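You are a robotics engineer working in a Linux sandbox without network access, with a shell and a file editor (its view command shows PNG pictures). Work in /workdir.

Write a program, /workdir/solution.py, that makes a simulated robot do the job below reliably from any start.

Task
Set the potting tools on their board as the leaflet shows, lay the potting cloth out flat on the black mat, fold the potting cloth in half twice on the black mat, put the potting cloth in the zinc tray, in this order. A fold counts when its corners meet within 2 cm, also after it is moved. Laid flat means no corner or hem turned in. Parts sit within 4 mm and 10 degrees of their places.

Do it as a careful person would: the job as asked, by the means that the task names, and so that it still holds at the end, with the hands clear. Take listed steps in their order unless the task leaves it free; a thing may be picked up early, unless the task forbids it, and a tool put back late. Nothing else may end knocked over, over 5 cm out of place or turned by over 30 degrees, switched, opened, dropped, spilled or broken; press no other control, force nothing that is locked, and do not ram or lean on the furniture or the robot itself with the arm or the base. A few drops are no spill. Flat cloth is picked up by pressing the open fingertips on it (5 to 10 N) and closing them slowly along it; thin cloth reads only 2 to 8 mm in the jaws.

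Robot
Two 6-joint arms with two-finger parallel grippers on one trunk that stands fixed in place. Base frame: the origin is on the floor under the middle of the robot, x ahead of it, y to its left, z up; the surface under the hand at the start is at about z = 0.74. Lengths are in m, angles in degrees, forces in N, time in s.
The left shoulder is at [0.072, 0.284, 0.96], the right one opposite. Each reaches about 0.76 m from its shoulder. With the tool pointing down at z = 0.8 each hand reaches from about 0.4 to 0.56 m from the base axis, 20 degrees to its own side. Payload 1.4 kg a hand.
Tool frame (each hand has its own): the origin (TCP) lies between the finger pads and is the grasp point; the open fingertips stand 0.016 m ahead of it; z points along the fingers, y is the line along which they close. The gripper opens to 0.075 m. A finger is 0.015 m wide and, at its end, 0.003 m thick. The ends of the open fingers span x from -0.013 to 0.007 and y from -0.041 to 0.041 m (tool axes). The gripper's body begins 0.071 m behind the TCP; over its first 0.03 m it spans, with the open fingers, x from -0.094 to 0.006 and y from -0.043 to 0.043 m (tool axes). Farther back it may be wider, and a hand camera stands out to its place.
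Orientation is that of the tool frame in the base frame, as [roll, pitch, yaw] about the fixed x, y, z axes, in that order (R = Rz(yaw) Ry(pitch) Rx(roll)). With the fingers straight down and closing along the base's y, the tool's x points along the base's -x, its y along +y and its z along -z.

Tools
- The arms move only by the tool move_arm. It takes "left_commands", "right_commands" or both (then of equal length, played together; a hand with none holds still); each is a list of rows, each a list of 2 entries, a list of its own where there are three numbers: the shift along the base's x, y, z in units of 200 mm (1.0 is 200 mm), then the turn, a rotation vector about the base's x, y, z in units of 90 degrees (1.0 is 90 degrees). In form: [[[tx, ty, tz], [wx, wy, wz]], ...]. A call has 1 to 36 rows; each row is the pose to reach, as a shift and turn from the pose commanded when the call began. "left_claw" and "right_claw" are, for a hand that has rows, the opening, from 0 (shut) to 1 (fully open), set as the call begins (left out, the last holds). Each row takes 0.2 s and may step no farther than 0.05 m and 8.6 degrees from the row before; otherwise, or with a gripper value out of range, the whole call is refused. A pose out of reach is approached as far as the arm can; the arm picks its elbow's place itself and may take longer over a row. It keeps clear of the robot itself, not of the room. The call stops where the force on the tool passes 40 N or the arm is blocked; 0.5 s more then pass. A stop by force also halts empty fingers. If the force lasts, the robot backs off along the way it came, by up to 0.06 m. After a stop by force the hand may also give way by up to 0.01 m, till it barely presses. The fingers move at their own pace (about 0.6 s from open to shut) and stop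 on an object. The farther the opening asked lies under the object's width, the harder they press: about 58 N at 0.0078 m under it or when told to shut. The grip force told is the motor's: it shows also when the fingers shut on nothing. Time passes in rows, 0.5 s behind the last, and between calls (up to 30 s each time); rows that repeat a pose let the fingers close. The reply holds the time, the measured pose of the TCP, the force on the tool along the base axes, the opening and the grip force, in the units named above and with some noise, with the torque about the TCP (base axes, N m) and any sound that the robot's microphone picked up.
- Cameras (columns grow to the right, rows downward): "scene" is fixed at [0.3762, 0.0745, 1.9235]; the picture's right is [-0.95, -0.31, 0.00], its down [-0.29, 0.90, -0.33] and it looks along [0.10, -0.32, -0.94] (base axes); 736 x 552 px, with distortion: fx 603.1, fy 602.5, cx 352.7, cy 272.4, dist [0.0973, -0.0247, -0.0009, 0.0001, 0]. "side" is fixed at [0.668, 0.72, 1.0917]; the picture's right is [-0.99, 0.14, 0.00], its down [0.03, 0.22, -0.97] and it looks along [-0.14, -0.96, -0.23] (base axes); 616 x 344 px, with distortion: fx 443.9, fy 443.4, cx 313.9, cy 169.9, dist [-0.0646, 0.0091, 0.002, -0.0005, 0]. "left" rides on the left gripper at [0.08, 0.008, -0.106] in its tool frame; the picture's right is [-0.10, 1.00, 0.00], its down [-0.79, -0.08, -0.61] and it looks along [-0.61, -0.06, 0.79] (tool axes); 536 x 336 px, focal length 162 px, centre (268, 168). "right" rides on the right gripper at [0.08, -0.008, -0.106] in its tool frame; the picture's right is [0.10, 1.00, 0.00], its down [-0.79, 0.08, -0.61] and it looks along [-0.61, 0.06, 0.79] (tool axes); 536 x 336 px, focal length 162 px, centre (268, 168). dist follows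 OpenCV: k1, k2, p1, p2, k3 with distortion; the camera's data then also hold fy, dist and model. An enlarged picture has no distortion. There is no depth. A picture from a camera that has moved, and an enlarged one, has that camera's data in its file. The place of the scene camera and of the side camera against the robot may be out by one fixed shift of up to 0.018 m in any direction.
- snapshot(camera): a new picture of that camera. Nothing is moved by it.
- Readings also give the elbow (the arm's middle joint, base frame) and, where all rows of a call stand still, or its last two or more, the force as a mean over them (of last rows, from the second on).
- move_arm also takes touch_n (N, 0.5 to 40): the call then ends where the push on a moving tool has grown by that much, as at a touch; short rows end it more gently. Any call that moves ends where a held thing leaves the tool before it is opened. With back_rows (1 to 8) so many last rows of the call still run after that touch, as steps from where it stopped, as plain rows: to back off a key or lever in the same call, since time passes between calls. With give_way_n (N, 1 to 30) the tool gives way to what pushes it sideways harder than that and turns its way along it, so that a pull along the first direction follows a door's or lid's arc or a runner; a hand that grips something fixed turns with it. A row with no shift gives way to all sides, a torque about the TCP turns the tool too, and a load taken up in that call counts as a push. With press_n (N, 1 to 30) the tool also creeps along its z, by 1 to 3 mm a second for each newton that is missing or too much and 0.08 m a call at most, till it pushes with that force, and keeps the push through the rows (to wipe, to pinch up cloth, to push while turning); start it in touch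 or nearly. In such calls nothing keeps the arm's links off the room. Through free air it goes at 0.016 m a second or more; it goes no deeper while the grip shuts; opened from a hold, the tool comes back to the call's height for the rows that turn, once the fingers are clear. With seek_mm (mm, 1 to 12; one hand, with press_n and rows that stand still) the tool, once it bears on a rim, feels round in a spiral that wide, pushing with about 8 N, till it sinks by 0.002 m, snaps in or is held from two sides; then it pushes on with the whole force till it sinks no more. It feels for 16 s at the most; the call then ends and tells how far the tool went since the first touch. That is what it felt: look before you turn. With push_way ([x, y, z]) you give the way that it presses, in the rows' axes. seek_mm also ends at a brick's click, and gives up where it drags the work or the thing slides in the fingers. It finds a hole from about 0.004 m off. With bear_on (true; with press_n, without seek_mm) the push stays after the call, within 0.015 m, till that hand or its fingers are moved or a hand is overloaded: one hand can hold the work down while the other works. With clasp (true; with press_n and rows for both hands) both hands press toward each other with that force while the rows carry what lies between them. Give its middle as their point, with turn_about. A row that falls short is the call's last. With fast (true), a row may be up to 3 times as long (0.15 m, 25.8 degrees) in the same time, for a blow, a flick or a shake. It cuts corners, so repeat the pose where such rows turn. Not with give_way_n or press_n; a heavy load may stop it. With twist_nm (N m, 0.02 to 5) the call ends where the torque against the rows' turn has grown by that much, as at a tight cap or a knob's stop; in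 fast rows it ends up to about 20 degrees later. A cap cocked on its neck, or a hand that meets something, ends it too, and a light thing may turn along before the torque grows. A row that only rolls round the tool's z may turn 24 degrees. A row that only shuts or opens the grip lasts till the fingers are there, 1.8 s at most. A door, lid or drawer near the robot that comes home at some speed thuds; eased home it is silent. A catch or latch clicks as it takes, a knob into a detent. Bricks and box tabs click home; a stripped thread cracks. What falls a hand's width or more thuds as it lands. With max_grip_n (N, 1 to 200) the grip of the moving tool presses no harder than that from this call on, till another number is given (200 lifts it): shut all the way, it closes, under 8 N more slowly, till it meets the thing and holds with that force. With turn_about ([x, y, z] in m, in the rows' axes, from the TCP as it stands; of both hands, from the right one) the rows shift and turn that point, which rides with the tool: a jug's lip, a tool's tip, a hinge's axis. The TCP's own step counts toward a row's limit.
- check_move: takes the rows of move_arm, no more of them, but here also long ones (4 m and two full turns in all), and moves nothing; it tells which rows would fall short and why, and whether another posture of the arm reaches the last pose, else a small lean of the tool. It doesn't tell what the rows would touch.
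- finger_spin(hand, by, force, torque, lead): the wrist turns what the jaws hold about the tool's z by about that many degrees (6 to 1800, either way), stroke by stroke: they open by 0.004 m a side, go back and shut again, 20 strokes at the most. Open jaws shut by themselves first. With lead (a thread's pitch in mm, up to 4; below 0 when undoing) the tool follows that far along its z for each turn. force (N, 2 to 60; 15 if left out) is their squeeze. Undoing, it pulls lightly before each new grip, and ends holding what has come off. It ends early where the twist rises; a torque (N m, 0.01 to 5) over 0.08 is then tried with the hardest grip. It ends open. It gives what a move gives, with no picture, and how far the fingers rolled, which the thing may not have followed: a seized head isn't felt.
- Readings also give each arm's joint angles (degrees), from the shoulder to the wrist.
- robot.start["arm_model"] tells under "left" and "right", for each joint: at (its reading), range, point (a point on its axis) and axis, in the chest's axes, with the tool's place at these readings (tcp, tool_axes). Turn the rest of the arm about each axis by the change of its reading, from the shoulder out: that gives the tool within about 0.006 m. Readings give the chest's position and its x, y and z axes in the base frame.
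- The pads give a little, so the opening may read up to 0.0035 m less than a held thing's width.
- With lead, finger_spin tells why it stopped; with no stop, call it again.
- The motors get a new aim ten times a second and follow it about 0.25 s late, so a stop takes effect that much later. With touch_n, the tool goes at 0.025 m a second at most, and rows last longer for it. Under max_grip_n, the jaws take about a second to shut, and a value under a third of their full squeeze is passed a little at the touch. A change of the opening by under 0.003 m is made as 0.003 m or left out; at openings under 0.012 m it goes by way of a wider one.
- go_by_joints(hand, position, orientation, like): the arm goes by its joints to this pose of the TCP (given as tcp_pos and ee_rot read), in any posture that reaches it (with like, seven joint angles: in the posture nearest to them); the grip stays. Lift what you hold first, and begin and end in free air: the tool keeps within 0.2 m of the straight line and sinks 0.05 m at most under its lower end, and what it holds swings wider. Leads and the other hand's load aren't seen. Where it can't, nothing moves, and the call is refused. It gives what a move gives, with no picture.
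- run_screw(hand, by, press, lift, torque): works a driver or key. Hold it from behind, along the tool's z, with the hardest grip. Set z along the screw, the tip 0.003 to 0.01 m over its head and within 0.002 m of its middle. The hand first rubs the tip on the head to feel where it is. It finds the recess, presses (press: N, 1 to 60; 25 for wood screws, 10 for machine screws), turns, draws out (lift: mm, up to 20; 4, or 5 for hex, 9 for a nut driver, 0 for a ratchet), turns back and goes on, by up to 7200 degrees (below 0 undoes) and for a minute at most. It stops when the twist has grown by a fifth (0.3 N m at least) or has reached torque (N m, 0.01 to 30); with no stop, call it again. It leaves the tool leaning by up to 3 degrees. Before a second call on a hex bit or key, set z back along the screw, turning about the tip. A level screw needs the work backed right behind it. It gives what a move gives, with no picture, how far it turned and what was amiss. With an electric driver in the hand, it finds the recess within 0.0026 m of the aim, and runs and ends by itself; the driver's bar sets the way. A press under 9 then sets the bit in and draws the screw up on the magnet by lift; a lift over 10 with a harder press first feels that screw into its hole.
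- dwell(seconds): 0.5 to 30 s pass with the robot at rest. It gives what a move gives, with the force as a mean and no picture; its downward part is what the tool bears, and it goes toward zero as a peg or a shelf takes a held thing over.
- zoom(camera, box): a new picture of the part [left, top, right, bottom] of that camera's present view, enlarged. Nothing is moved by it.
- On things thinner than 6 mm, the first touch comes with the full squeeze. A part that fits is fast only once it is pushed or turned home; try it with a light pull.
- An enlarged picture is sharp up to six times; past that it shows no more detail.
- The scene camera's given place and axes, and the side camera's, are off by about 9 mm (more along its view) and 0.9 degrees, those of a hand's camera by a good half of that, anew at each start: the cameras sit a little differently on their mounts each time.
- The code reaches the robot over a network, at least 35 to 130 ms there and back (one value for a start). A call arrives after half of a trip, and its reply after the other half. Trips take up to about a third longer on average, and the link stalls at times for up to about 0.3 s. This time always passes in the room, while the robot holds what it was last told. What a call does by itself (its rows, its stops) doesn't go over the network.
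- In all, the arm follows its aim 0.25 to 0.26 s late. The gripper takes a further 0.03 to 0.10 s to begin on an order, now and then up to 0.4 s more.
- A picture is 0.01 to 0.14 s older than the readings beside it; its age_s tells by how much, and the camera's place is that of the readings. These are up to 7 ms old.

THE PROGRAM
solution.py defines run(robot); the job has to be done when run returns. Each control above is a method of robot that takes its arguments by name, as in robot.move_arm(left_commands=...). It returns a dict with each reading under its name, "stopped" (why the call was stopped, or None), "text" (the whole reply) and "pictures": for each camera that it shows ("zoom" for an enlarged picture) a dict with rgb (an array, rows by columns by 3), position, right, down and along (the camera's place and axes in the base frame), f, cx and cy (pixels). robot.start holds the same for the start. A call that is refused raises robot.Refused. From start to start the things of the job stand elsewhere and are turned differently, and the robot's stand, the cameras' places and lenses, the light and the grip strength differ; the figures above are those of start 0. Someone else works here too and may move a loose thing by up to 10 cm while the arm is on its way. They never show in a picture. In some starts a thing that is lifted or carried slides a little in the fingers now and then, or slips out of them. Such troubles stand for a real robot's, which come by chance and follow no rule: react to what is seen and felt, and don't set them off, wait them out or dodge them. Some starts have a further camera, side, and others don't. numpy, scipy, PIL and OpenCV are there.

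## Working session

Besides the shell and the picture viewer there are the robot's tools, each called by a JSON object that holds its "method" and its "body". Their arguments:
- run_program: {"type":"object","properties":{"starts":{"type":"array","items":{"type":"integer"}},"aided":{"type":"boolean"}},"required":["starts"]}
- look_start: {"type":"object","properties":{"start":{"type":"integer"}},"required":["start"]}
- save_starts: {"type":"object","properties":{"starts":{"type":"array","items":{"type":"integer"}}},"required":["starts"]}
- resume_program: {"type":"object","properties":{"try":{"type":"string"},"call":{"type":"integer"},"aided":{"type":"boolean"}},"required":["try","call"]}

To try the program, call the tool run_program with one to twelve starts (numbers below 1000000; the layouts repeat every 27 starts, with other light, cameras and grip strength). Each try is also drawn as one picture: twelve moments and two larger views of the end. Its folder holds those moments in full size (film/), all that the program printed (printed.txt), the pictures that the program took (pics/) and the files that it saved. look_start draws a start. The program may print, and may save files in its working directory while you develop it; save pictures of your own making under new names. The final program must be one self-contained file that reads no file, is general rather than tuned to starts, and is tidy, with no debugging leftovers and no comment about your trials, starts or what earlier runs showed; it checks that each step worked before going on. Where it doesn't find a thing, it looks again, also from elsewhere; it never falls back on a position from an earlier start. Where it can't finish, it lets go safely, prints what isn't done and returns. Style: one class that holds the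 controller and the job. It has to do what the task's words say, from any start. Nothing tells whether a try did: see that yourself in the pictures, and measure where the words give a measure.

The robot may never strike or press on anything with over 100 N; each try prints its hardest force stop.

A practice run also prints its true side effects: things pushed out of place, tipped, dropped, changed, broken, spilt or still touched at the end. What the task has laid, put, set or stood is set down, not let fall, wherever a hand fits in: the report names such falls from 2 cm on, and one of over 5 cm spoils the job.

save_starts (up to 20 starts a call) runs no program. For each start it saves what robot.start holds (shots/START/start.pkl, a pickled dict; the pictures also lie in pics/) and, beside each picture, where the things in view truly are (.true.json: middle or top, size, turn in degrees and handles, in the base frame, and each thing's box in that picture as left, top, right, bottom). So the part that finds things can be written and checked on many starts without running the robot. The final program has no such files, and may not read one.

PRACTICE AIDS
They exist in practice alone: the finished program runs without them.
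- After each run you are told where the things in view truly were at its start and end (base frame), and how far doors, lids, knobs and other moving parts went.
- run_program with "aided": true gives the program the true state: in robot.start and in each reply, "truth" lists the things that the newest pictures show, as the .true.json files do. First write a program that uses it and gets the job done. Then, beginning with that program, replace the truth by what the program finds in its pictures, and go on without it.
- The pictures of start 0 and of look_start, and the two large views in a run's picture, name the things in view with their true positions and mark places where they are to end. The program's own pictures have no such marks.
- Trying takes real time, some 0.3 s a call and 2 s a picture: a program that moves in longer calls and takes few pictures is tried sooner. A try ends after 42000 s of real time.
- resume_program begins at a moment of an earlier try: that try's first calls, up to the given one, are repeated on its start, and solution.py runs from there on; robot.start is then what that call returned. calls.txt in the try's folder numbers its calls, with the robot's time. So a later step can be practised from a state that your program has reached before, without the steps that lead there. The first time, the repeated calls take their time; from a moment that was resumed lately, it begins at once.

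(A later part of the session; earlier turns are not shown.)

View /workdir/tmp/m.png

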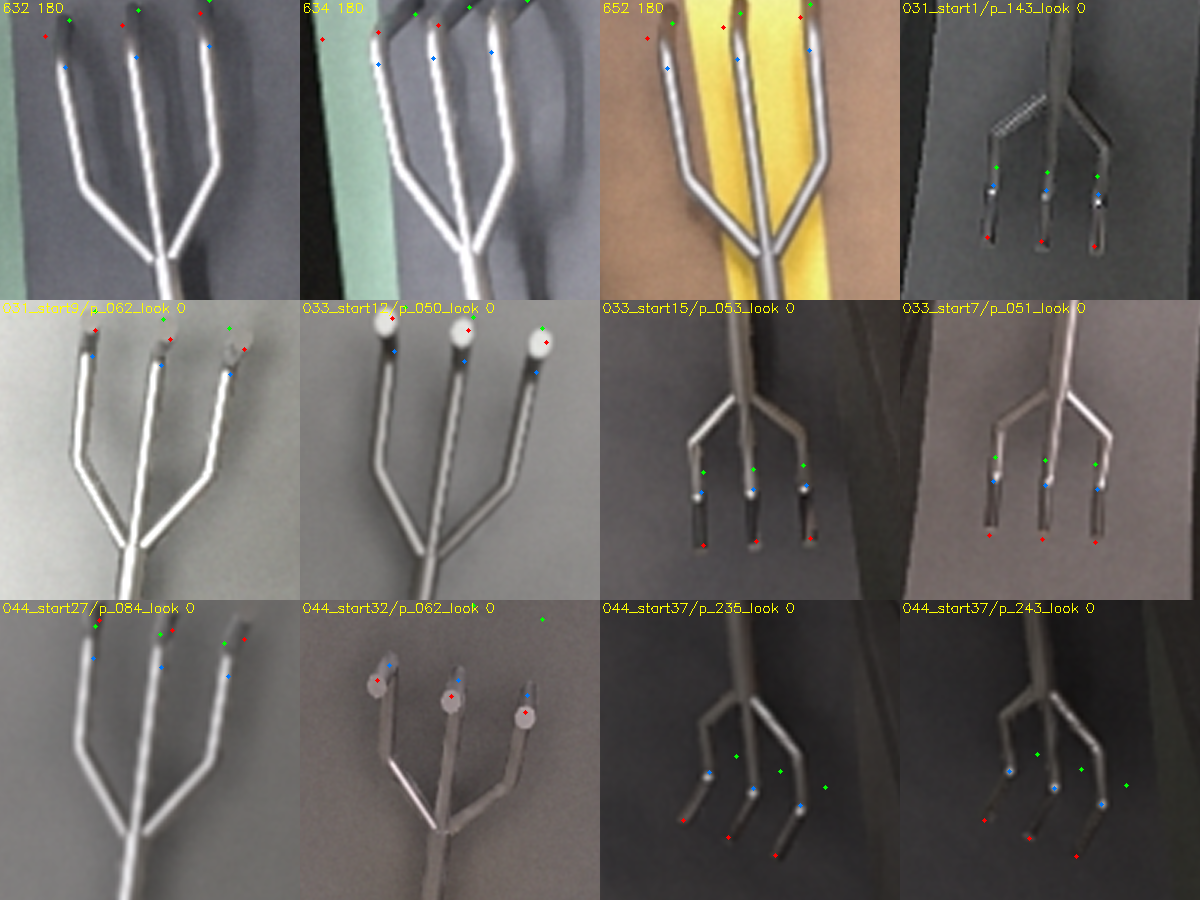

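```bash
cd /workdir && cat > t136.py <<'E'
exec(open('t135.py').read().split("\nif __name")[0])
S=samples()
def tips(cam,P):
    poses=poses_round(P,P[:3,:3],[0,0,.02,.004,0,0],[0,0,.004,.001,0,0])
    def ridge(a,b):
        out=0
        for y in (-.01,0,.01):
            line=np.linspace(a,b,6)+[0,y,0];n=unit(np.cross(line[-1]-line[0],apply(inverse(P),cam.T[:3,3])-line[0]))
            l,m,r=(np.log(sample(cam.image,project(cam,placed(poses,line+s*n))).mean(2)+30) for s in (-.002,0,.002))
            v=np.maximum(np.minimum(m-l,m-r),np.minimum(l-m,r-m)).clip(0);out=out+(v/(v+.1)).mean(1)/3
        return out
    a,b=ridge([.088,0,0],[.099,0,0]),ridge([.1012,0,.003],[.104,0,.01]);k=(a+b).argmax();return b[k]
for c,P,t,n in S:
    e=apply(inverse(P),c.T[:3,3])-[.1,0,0];s=roll_scores(c,RAKE,P)
    print(n,t,'side %.2f fore %.2f'%(e[1]/e[2],e[0]/e[2]),'old %.0f %.0f'%(s[0]*100,s[7]*100),'tips %.0f %.0f'%(100*tips(c,P),100*tips(c,P@rolled(math.pi))))
E
python t136.py
```

```text
632 180 side -0.12 fore 0.08 old 55 56 tips 67 71
634 180 side -0.82 fore 0.10 old 43 44 tips 19 64
652 180 side -0.13 fore 0.08 old 52 56 tips 62 70
031_start1/p_143_look 0 side -0.01 fore -0.88 old 42 45 tips 49 75
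031_start1/p_145_look 0 side -0.06 fore 0.08 old 61 59 tips 90 65
031_start1/p_149_sits 0 side -0.24 fore 0.15 old 58 51 tips 73 35
031_start16/p_054_look 0 side 0.03 fore 0.25 old 46 43 tips 85 39
031_start16/p_056_look 0 side 0.07 fore -1.20 old 52 61 tips 44 71
031_start16/p_060_sits 0 side -0.11 fore -1.18 old 55 56 tips 54 42
031_start9/p_062_look 0 side 0.07 fore 0.12 old 45 43 tips 67 45
031_start9/p_064_look 0 side -0.09 fore 0.69 old 54 44 tips 82 9
031_start9/p_068_sits 0 side -0.21 fore 0.71 old 57 47 tips 48 22
033_start1/p_051_look 0 side -0.01 fore -0.91 old 40 43 tips 50 67
033_start1/p_053_look 0 side -0.08 fore -0.06 old 62 58 tips 67 79
033_start1/p_079_sits 0 side -0.07 fore -0.04 old 63 62 tips 80 56
033_start12/p_050_look 0 side -0.02 fore 0.09 old 52 51 tips 77 57
033_start12/p_052_look 0 side 0.05 fore -0.74 old 54 64 tips 23 79
033_start12/p_056_sits 0 side 0.04 fore -0.78 old 55 58 tips 65 68
033_start14/p_045_look 0 side -0.38 fore -1.50 old 44 35 tips 75 34
033_start14/p_049_sits 0 side -0.16 fore -1.38 old 46 49 tips 29 62
033_start15/p_051_look 0 side -0.04 fore -0.73 old 28 25 tips 55 30
033_start15/p_053_look 0 side 0.03 fore -0.94 old 52 57 tips 57 71
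033_start15/p_057_sits 0 side 0.04 fore -0.95 old 54 56 tips 59 48
033_start3/p_066_look 0 side -0.10 fore 0.19 old 40 36 tips 84 24
033_start4/p_045_look 0 side -0.30 fore -1.16 old 42 37 tips 67 15
033_start4/p_047_look 0 side 0.04 fore -0.95 old 54 59 tips 52 74
033_start4/p_051_sits 0 side 0.02 fore -0.98 old 52 53 tips 48 41
033_start7/p_051_look 0 side -0.06 fore -1.13 old 44 47 tips 61 66
033_start7/p_053_look 0 side -0.01 fore -0.17 old 68 68 tips 54 88
033_start7/p_059_sits 0 side 0.01 fore -0.11 old 66 66 tips 56 81
033_start9/p_083_look 0 side -0.08 fore -0.91 old 42 39 tips 67 58
033_start9/p_085_look 0 side -0.01 fore 0.47 old 62 51 tips 86 27
033_start9/p_089_sits 0 side -0.05 fore 0.43 old 62 50 tips 78 17
044_start27/p_084_look 0 side 0.08 fore -0.01 old 55 54 tips 74 69
044_start27/p_086_look 0 side -0.09 fore -1.17 old 60 61 tips 69 65
044_start27/p_090_sits 0 side -0.20 fore -1.14 old 50 51 tips 52 28
044_start30/p_054_look 0 side 0.04 fore 0.24 old 48 41 tips 84 44
044_start30/p_056_look 0 side 0.03 fore -0.75 old 50 57 tips 44 82
044_start30/p_060_sits 0 side 0.02 fore -0.73 old 55 54 tips 75 51
044_start32/p_062_look 0 side -0.07 fore 0.61 old 44 37 tips 77 20
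044_start32/p_080_look 0 side 0.05 fore -0.90 old 45 47 tips 50 62
044_start32/p_081_look 0 side -0.53 fore -1.04 old 47 47 tips 36 8
044_start32/p_085_sits 0 side 0.08 fore -0.91 old 56 59 tips 48 52
044_start37/p_102_look 0 side -0.04 fore -2.42 old 44 39 tips 76 43
044_start37/p_234_look 0 side 0.03 fore -0.98 old 53 61 tips 41 78
044_start37/p_235_look 0 side 0.66 fore -1.16 old 48 47 tips 58 3
044_start37/p_237_look 0 side 0.12 fore -1.01 old 48 52 tips 45 68
044_start37/p_238_look 0 side 0.07 fore -1.03 old 50 57 tips 46 74
044_start37/p_239_look 0 side 0.67 fore -1.27 old 48 49 tips 44 10
044_start37/p_241_look 0 side 0.11 fore -0.96 old 48 53 tips 39 76
044_start37/p_242_look 0 side 0.08 fore -1.00 old 49 56 tips 33 74
044_start37/p_243_look 0 side 0.69 fore -1.23 old 43 47 tips 20 4
044_start37/p_245_look 0 side 0.09 fore -0.98 old 49 54 tips 54 76
044_start37/p_246_look 0 side 0.70 fore -1.21 old 48 52 tips 31 4
044_start37/p_248_look 0 side 0.12 fore -1.00 old 48 52 tips 51 74
044_start37/p_249_look 0 side 0.08 fore -1.00 old 49 55 tips 42 78
044_start37/p_250_look 0 side 0.68 fore -1.23 old 47 48 tips 58 8
044_start37/p_252_look 0 side 0.11 fore -0.97 old 50 53 tips 53 80
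044_start37/p_253_look 0 side 0.73 fore -1.22 old 45 46 tips 48 4
```

```bash
cd /workdir && python - <<'E'
from ed import *
sub('src/f_items.py','''def roll_scores(cam, item, T):''','''def tines_raised(cam, T):
    """How much more clearly the rake's tines show as lines that bend up than as lines that bend down; it takes a view from the side."""
    eye, poses, scores = apply(inverse(T), cam.T[:3, 3]), poses_round(T, T[:3, :3], [0, 0, 0.02, 0.004, 0, 0], [0, 0, 0.004, 0.001, 0, 0]), []
    for ends in (((88, 0, 0), (99, 0, 0)), ((101, 0, 3), (104, 0, 10)), ((101, 0, -3), (104, 0, -10))):
        lines = np.vstack([np.linspace(*ends, 6) + [0, y, 0] for y in (-10, 0, 10)]) / 1000
        beside = 0.002 * unit(np.cross(np.subtract(*ends), eye - lines.mean(0)))
        left, middle, right = (np.log(sample(cam.image, project(cam, placed(poses, lines + s * beside))).mean(2) + 30) for s in (-1, 0, 1))
        ridge = np.abs(middle - np.median([left, middle, right], 0))
        scores.append((ridge / (ridge + 0.1)).mean(1))
    return ((scores[0] + scores[1]).max() - (scores[0] + scores[2]).max()) * (abs(eye[1]) > 0.35 * abs(eye[2]))


def roll_scores(cam, item, T):''')
sub('src/f_items.py','''        scores.append((step / (step + 0.1)).mean(1).max())
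''','''        scores.append((step / (step + 0.1)).mean(1).max() + (0.4 * tines_raised(cam, P) if 4 in item.eighths else 0.0))
''')
E
cat > t137.py <<'E'
exec(open('t135.py').read().split("\nif __name")[0])
S=samples()
for f,t in pickle.load(open('tmp/rakes.pkl','rb'))[::5]:
    if t>10: c,d=pload(f);S.append((c,d['P'],t,f[5:-4]))
for c,P,t,n in S:
    e=apply(inverse(P),c.T[:3,3])-[.1,0,0];s=roll_scores(c,RAKE,P)
    if t or abs(e[1]/e[2])>.3 or s[1:7].max()>.97*s[0]: print(n,t,'side %.2f'%(e[1]/e[2]),np.round(s*100).astype(int))
E
python t137.py
```

```text
632 180 side -0.12 [55 45 42 42 43 41 46 56]
634 180 side -0.82 [27 45 36 50 33 54 44 61]
652 180 side -0.13 [52 51 40 40 44 43 43 56]
031_start1/p_149_sits 0 side -0.24 [58 38 47 47 47 46 61 51]
031_start16/p_054_look 0 side 0.03 [46 36 35 50 40 31 30 43]
031_start9/p_062_look 0 side 0.07 [45 34 35 42 45 36 29 43]
033_start1/p_079_sits 0 side -0.07 [63 52 44 62 48 46 51 62]
033_start14/p_045_look 0 side -0.38 [63 22 23 30 20 27 39 16]
033_start15/p_051_look 0 side -0.04 [28 21 16 22 28 21 18 25]
033_start7/p_053_look 0 side -0.01 [68 44 46 69 65 45 49 68]
033_start7/p_059_sits 0 side 0.01 [66 47 50 67 62 50 51 66]
033_start9/p_085_look 0 side -0.01 [62 45 41 61 56 40 41 51]
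044_start30/p_054_look 0 side 0.04 [48 42 38 48 41 32 26 41]
044_start30/p_056_look 0 side 0.03 [50 37 40 46 49 37 37 57]
044_start32/p_080_look 0 side 0.05 [45 42 31 54 45 42 32 47]
044_start32/p_081_look 0 side -0.53 [57 41 28 44 33 36 44 36]
044_start37/p_235_look 0 side 0.66 [69 28 34 32 33 38 35 26]
044_start37/p_239_look 0 side 0.67 [61 23 33 30 31 38 37 36]
044_start37/p_243_look 0 side 0.69 [50 22 31 31 30 36 33 41]
044_start37/p_246_look 0 side 0.70 [59 27 31 36 30 37 33 41]
044_start37/p_250_look 0 side 0.68 [68 26 33 34 32 39 32 28]
044_start37/p_253_look 0 side 0.73 [63 28 31 35 28 36 34 28]
044_start32/p_075_look 45 side 0.10 [37 32 64 39 36 29 38 41]
044_start37/p_117_look 45 side -0.36 [35 70 31 34 24 35 29 41]
044_start37/p_124_look 45 side 0.22 [31 86 25 40 39 42 17 37]
044_start37/p_130_look 45 side 1.00 [ 27 101  29  39  22  32  17  27]
044_start37/p_139_look 45 side -0.43 [36 71 30 34 29 33 31 42]
044_start37/p_146_look 45 side 0.79 [25 92 27 46 17 30  5 31]
044_start37/p_153_look 45 side 0.09 [30 79 26 41 35 42 13 35]
044_start37/p_161_look 45 side 0.96 [24 97 29 36 20 33 13 29]
044_start37/p_168_look 45 side -0.49 [34 48 27 34 24 33 46 35]
044_start37/p_175_look 45 side 0.09 [33 82 31 43 35 40 25 39]
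044_start37/p_183_look 45 side 0.90 [29 98 28 39 23 32 17 27]
044_start37/p_190_look 45 side 0.67 [23 90 26 39 27 29  7 33]
044_start37/p_197_look 45 side 0.76 [25 88 28 42 24 31  6 32]
044_start37/p_208_look 45 side 0.64 [24 85 26 42 24 31  3 33]
044_start37/p_215_look 45 side 0.16 [32 86 27 40 37 43 24 37]
044_start37/p_221_look 45 side 0.70 [23 90 29 44 22 33  4 34]
044_start37/p_228_look 45 side -0.50 [35 49 27 35 23 31 49 37]
```

```bash
cd /workdir && ./cl.sh runs/088_start112 230 | sed -n '/CHECKPOINT flat/,/ROUND 058/p' | sed 's/_strip share/ /'
```

```text
CHECKPOINT flat call 713 clock 1169.7
   rises [-2. -1.  1. -2.] [1, 1, 1, 1] [0.35 0.73 0.73 0.35]
   fold: grip 90 mid [0.456 0.095] way -179 [0.2 0.6 7.1] tilt [29, 22, 23] [29, 22, 23] open None {}
   shift left [-2.9  3.4] 0.95 known 0.64
   shift right [-17.9   9.6] 0.97 known 0.84
   hems moved [-19.  22.  18. -44.] [0.0024, 0.0024]
   laid {'01': [1, 2, 2], '23': [-20, -3, 1]}
FOLD 018_fold1 share 0.505 {'01': [1, 2, 2], '23': [-19, -2, 2]} top 0.761 t 1218 n 744
CHECKPOINT fold1 call 747 clock 1220.2
STRIP 019  0.510 flaw 6 [381, 186, 382, 190] [3, 2, 2, 1] 9 facing -178 here 72.8/70.8 best 2.2/1.6 swing 78 by [0.078 0.019] {'01': [1, 2, 2], '23': [-19, -2, 2]}
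   stroke right [93. 19.  0.] 0 
STRIP 020  0.507 flaw 8 [379, 186, 380, 190] [3, 3, 2, 1] 11 facing -157 here 73.6/71.6 best 2.2/1.6 swing 58 by [0.015 0.033] {'01': [0, 3, 2], '23': [-17, -14, 0]}
   stroke left [-25. -16.   0.] 0 
STRIP 021  0.509 flaw 11 [377, 185, 383, 193] [6, 5, 2, 1] 15 facing -152 here 73.0/71.1 best 2.2/1.6 swing 53 by [0.028 0.035] {'01': [-1, 3, 2], '23': [-15, -16, 0]}
   stroke left [-48. -36.   0.] 0 
STRIP 022  0.505 flaw 8 [375, 187, 383, 193] [8, 6, 2, 15] 11 facing -142 here 72.7/70.1 best 2.2/1.6 swing 42 by [0.058 0.044] {'01': [-2, 1, 2], '23': [-11, -19, 0]}
   stroke right [ 18. -24.   0.] 0 
STRIP 023  0.509 flaw 10 [374, 187, 386, 192] [2, 7, 2, 5] 14 facing -139 here 72.8/70.4 best 2.2/1.6 swing 40 by [0.043 0.071] {'01': [-2, 2, 2], '23': [-11, -20, 2]}
   stroke left [-84.  99.   0.] 0 
STRIP 024  0.455 flaw 46 [342, 190, 392, 193] [46, 5, 2, 55] 32 facing -136 here 8.4/1.6 best 2.2/1.6 swing 36 by [ 0.108 -0.026] {'01': [-1, 1, 2], '23': [-9, -20, 1]}
   stroke right [ 42. -44.   0.] 0 
STRIP 025  0.476 flaw 30 [348, 188, 392, 195] [30, 6, 2, 43] 22 facing -128 here 5.9/1.6 best 2.2/1.6 swing 29 by [0.083 0.023] {'01': [-2, 2, 2], '23': [-6, -22, 2]}
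   stroke right [ 74. -60.   0.] 0 
STRIP 026  0.511 flaw 8 [374, 187, 387, 193] [1, 7, 2, 5] 11 facing -119 here 32.9/31.2 best 2.2/1.6 swing 19 by [0.022 0.084] {'01': [-3, 1, 2], '23': [-3, -23, 2]}
   stroke left [-62.  72.   0.] 0 
STRIP 027  0.474 flaw 74 [302, 188, 406, 214] [4, 5, 1, 13] 76 facing -119 here 5.1/1.4 best 2.2/1.6 swing 19 by [0.067 0.02 ] {'01': [-3, 2, 2], '23': [-3, -21, 2]}
   stroke right [ 78. -43.   0.] 0 
STRIP 028  0.515 flaw 7 [377, 186, 385, 193] [7, 5, 2, 1] 9 facing -108 here 31.6/30.8 best 2.2/1.6 swing 9 by [0.006 0.068] {'01': [-3, 1, 2], '23': [1, -23, 2]}
   stroke left [ -5. -30.   0.] 0 
STRIP 029  0.514 flaw 8 [374, 188, 385, 193] [7, 5, 3, 1] 11 facing -104 here 2.8/2.0 best 2.2/1.6 swing 4 by [0.011 0.077] {'01': [-4, -1, 1], '23': [2, -21, 2]}
CHECKPOINT strip call 874 clock 1455.3
   fold: grip 73 mid [0.47  0.053] way 163 [1.6 2.2 6.7] tilt [61, 54, 34] [46, 46, 34] open ['left'] {'01': [-4, -1, 1], '23': [2, -21, 2]}
   shift left [-3.6  1.6] 0.98 known 0.65
   shift right [ 1.1 10.9] 0.86 known 0.84
   ridge left 0.0024
   ridge left 0.0024
   hems moved [ 19.   6.  -2. -18.] [0.0024, 0.002]
STRIP 032  0.470 flaw 48 [328, 196, 378, 188] [10, 22, 10, 1] 11 facing -103 here 2.9/2.0 best 2.2/1.7 swing 9 by [ 0.01  -0.026] {'01': [13, 1, 1], '23': [12, -31, 0]}
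   stroke right [-61.  15.   0.] 0 
STRIP 033  0.494 flaw 37 [339, 191, 395, 197] [5, 12, 5, 10] 29 facing -104 here 4.5/2.0 best 2.2/1.7 swing 10 by [ 0.042 -0.023] {'01': [9, -2, 1], '23': [16, -31, 0]}
   stroke right [ 50. -13.   0.] 0 
STRIP 034  0.514 flaw 14 [379, 193, 381, 190] [6, 13, 5, 2] 20 facing -98 here 2.3/1.8 best 2.2/1.7 swing 4 by [-0.001 -0.005] {'01': [9, -1, 1], '23': [20, -32, 0]}
   stroke right [-29.   5.   0.] 0 
STRIP 035  0.513 flaw 12 [378, 192, 382, 190] [6, 13, 5, 5] 17 facing -100 here 3.2/1.9 best 2.2/1.7 swing 6 by [ 0.021 -0.001] {'01': [9, -1, 1], '23': [18, -32, 0]}
   stroke right [ -0. -30.   0.] 0 
STRIP 036  0.510 flaw 12 [372, 192, 383, 191] [5, 13, 5, 3] 16 facing -95 here 3.3/1.5 best 2.2/1.7 swing 1 by [0.025 0.011] {'01': [8, -1, 2], '23': [20, -30, 0]}
   stroke right [26. -3.  0.] 0 
STRIP 037  0.513 flaw 14 [380, 193, 381, 189] [5, 13, 5, 1] 20 facing -91 here 2.6/1.7 best 2.2/1.7 swing -2 by [-0.004  0.02 ] {'01': [8, -1, 2], '23': [23, -29, 0]}
   stroke right [-29.   1.   0.] 0 
STRIP 038  0.512 flaw 13 [378, 193, 382, 188] [5, 13, 5, 1] 19 facing -93 here 3.6/1.7 best 2.2/1.7 swing 0 by [0.02  0.026] {'01': [7, 0, 2], '23': [21, -30, 0]}
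   stroke right [-28.   2.   0.] 0 
STRIP 039  0.494 flaw 28 [348, 192, 385, 191] [5, 13, 5, 3] 8 facing -96 here 5.3/1.6 best 2.2/1.7 swing 2 by [0.039 0.032] {'01': [8, -1, 2], '23': [20, -31, 0]}
   stroke left [-21.  22.   0.] 0 
STRIP 040  0.465 flaw 55 [321, 191, 366, 195] [5, 13, 6, 1] 14 facing -98 here 5.5/1.7 best 2.2/1.7 swing 3 by [0.051 0.017] {'01': [7, -1, 4], '23': [19, -31, 0]}
   stroke right [ 69. -10.   0.] 0 
STRIP 041  0.511 flaw 16 [376, 194, 383, 187] [4, 14, 5, 1] 23 facing -93 here 3.4/1.7 best 2.2/1.7 swing -1 by [-0.004  0.039] {'01': [7, -1, 2], '23': [21, -31, 0]}
   stroke right [-31.   2.   0.] 0 
STRIP 042  0.510 flaw 13 [377, 193, 382, 188] [5, 14, 6, 2] 18 facing -94 here 4.9/1.7 best 2.2/1.7 swing 0 by [0.022 0.044] {'01': [7, 0, 2], '23': [21, -30, 0]}
   stroke right [28. -2.  0.] 0 
STRIP 043  0.510 flaw 14 [378, 193, 381, 187] [5, 14, 6, 2] 20 facing -90 here 4.8/2.1 best 2.2/1.7 swing -4 by [-0.007  0.053] {'01': [7, 0, 2], '23': [23, -30, 0]}
   stroke right [-29.   0.   0.] 0 
STRIP 044  0.511 flaw 12 [379, 193, 382, 187] [5, 13, 6, 1] 18 facing -91 here 6.3/2.4 best 2.2/1.7 swing -3 by [0.017 0.057] {'01': [7, -1, 2], '23': [22, -29, 0]}
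CHECKPOINT strip call 1053 clock 1782.2
   fold: grip 85 mid [0.456 0.011] way 175 [1.6 2.1 7.2] tilt [61, 61, 41] [46, 46, 34] open ['left'] {'01': [7, -1, 2], '23': [22, -29, 0]}
   shift left [-1.9  1.6] 0.94 known 0.66
   shift right [-22.4   2.6] 0.88 known 0.84
STRIP 047  0.511 flaw 12 [379, 193, 382, 187] [5, 13, 6, 1] 17 facing -91 here 6.3/2.4 best 2.2/1.6 swing 0 by [0.017 0.183] {'01': [7, -1, 2], '23': [22, -29, 0]}
   stroke left [-28.  11.   0.] 0 
STRIP 048  0.496 flaw 17 [359, 192, 379, 188] [5, 14, 6, 1] 5 facing -91 here 6.6/2.3 best 2.2/1.6 swing 0 by [0.036 0.172] {'01': [7, 0, 1], '23': [22, -29, 0]}
   stroke left [-5. 30.  0.] 0 
STRIP 049  0.485 flaw 34 [342, 191, 376, 192] [5, 14, 6, 1] 8 facing -95 here 5.6/1.7 best 2.2/1.6 swing 4 by [0.042 0.159] {'01': [6, 0, 2], '23': [20, -30, 0]}
   stroke right [  2. -30.   0.] 0 
STRIP 050  0.476 flaw 32 [344, 193, 364, 188] [5, 15, 6, 1] 10 facing -90 here 6.8/2.3 best 2.2/1.6 swing 0 by [0.043 0.172] {'01': [6, 1, 4], '23': [22, -29, 0]}
   stroke left [ 5. 30.  0.] 0 
STRIP 051  0.476 flaw 40 [336, 192, 369, 192] [5, 14, 6, 1] 9 facing -95 here 5.9/1.7 best 2.2/1.6 swing 4 by [0.045 0.159] {'01': [6, 0, 3], '23': [21, -31, 0]}
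   stroke right [55. -6.  0.] 0 
STRIP 052  0.510 flaw 16 [377, 195, 383, 186] [4, 14, 6, 2] 22 facing -91 here 4.1/1.9 best 2.2/1.6 swing 0 by [0.    0.174] {'01': [6, -1, 2], '23': [23, -30, 0]}
   stroke left [-28.  11.   0.] 0 
STRIP 053  0.509 flaw 13 [375, 193, 380, 188] [5, 14, 5, 1] 19 facing -90 here 4.4/1.9 best 2.2/1.6 swing 0 by [0.023 0.162] {'01': [5, 0, 2], '23': [23, -29, 0]}
   stroke left [ 6. 29.  0.] 0 
STRIP 054  0.508 flaw 10 [373, 192, 379, 191] [4, 13, 6, 3] 15 facing -96 here 3.8/1.6 best 2.2/1.6 swing 4 by [0.025 0.148] {'01': [6, 0, 2], '23': [21, -32, 0]}
CHECKPOINT strip call 1163 clock 1980.8
   fold: grip 81 mid [0.456 0.025] way 171 [0.9 1.4 6.6] tilt [61, 61, 41] [46, 46, 34] open ['left'] {'01': [6, 0, 2], '23': [21, -32, 0]}
   shift left [-2.4  1.9] 0.94 known 0.66
   shift right [-0.6 -2.4] 0.94 known 0.84
   pinch right lean 40 0.0032 
   ridge left 0.0132
   ridge left 0.0136
   hems moved [ 13.  18. -18. -19.] [0.0136, 0.0032]
ROUND 057_round share 0.44 {'left': '1.0', 'right': '1.0'} open 0.44 tshort [35, 369, 64, 344] z [1, 3, 1, 1] t 2034 n 1193
   lay way -179 cost 0.21 13.0 drag 0.07 len 0.34 
ROUND 058_round share 0.48 {'left': '1.0', 'right': '0.8'} open 0.50 tshort [132, 111, 151, 239] z [1, 1, 8, 6] t 2104 n 1232
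```

```bash
cd /workdir && ls && wc -l src/*
```

```text
ch.py
ch2.py
cl.sh
dev.py
dev.txt
e13.py
e14.py
e23a.py
e23b.py
e23c.py
e27.py
ed.py
exp
fg.py
fgs.py
fin.sh
fm.py
fm2.py
fmon.py
kin0.py
mf.py
mk.sh
mock.py
names.py
pics
pv.py
runs
seq.py
sh.sh
shots
sm.py
solution.py
src
st.py
start0
t1.py
t10.py
t100.py
t101.py
t102.py
t103.py
t104.py
t105.py
t106.py
t107.py
t108.py
t109.py
t11.py
t110.py
t111.py
t112.py
t113.py
t114.py
t115.py
t116.py
t117.py
t118.py
t119.py
t12.py
t120.py
t121.py
t122.py
t123.py
t124.py
t125.py
t126.py
t127.py
t128.py
t129.py
t13.py
t130.py
t131.py
t132.py
t133.py
t134.py
t135.py
t136.py
t137.py
t14.py
t15.py
t16.py
t17.py
t18.py
t19.py
t2.py
t20.py
t21.py
t22.py
t23.py
t24.py
t25.py
t26.py
t27.py
t28.py
t29.py
t3.py
t30.py
t31.py
t32.py
t33.py
t34.py
t35.py
t36.py
t37.py
t4.py
t40.py
t41.py
t42.py
t43.py
t44.py
t45.py
t46.py
t47.py
t48.py
t5.py
t50.py
t51.py
t52.py
t53.py
t54.py
t55.py
t56.py
t57.py
t58.py
t59.py
t6.py
t60.py
t61.py
t62.py
t63.py
t64.py
t65.py
t66.py
t67.py
t68.py
t69.py
t7.py
t70.py
t71.py
t72.py
t73.py
t74.py
t75.py
t76.py
t77.py
t78.py
t79.py
t8.py
t80.py
t81.py
t82.py
t83.py
t84.py
t85.py
t86.py
t87.py
t88.py
t89.py
t9.py
t90.py
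t91.py
t92.py
t93.py
t94.py
t95.py
tmp
tools_m.py
tr.py
vc.py
vl.py
vv.py
   198 src/a_geom.py
   256 src/b_vision.py
   114 src/c_body.py
    99 src/d_space.py
   237 src/e_cloth_vision.py
   341 src/f_items.py
   291 src/g_arms.py
   187 src/h_plan.py
   487 src/k_items.py
   209 src/m_room.py
   529 src/p_cloth.py
   348 src/q_fold.py
    57 src/r_job.py
     5 src/z_run.py
  3358 total
```

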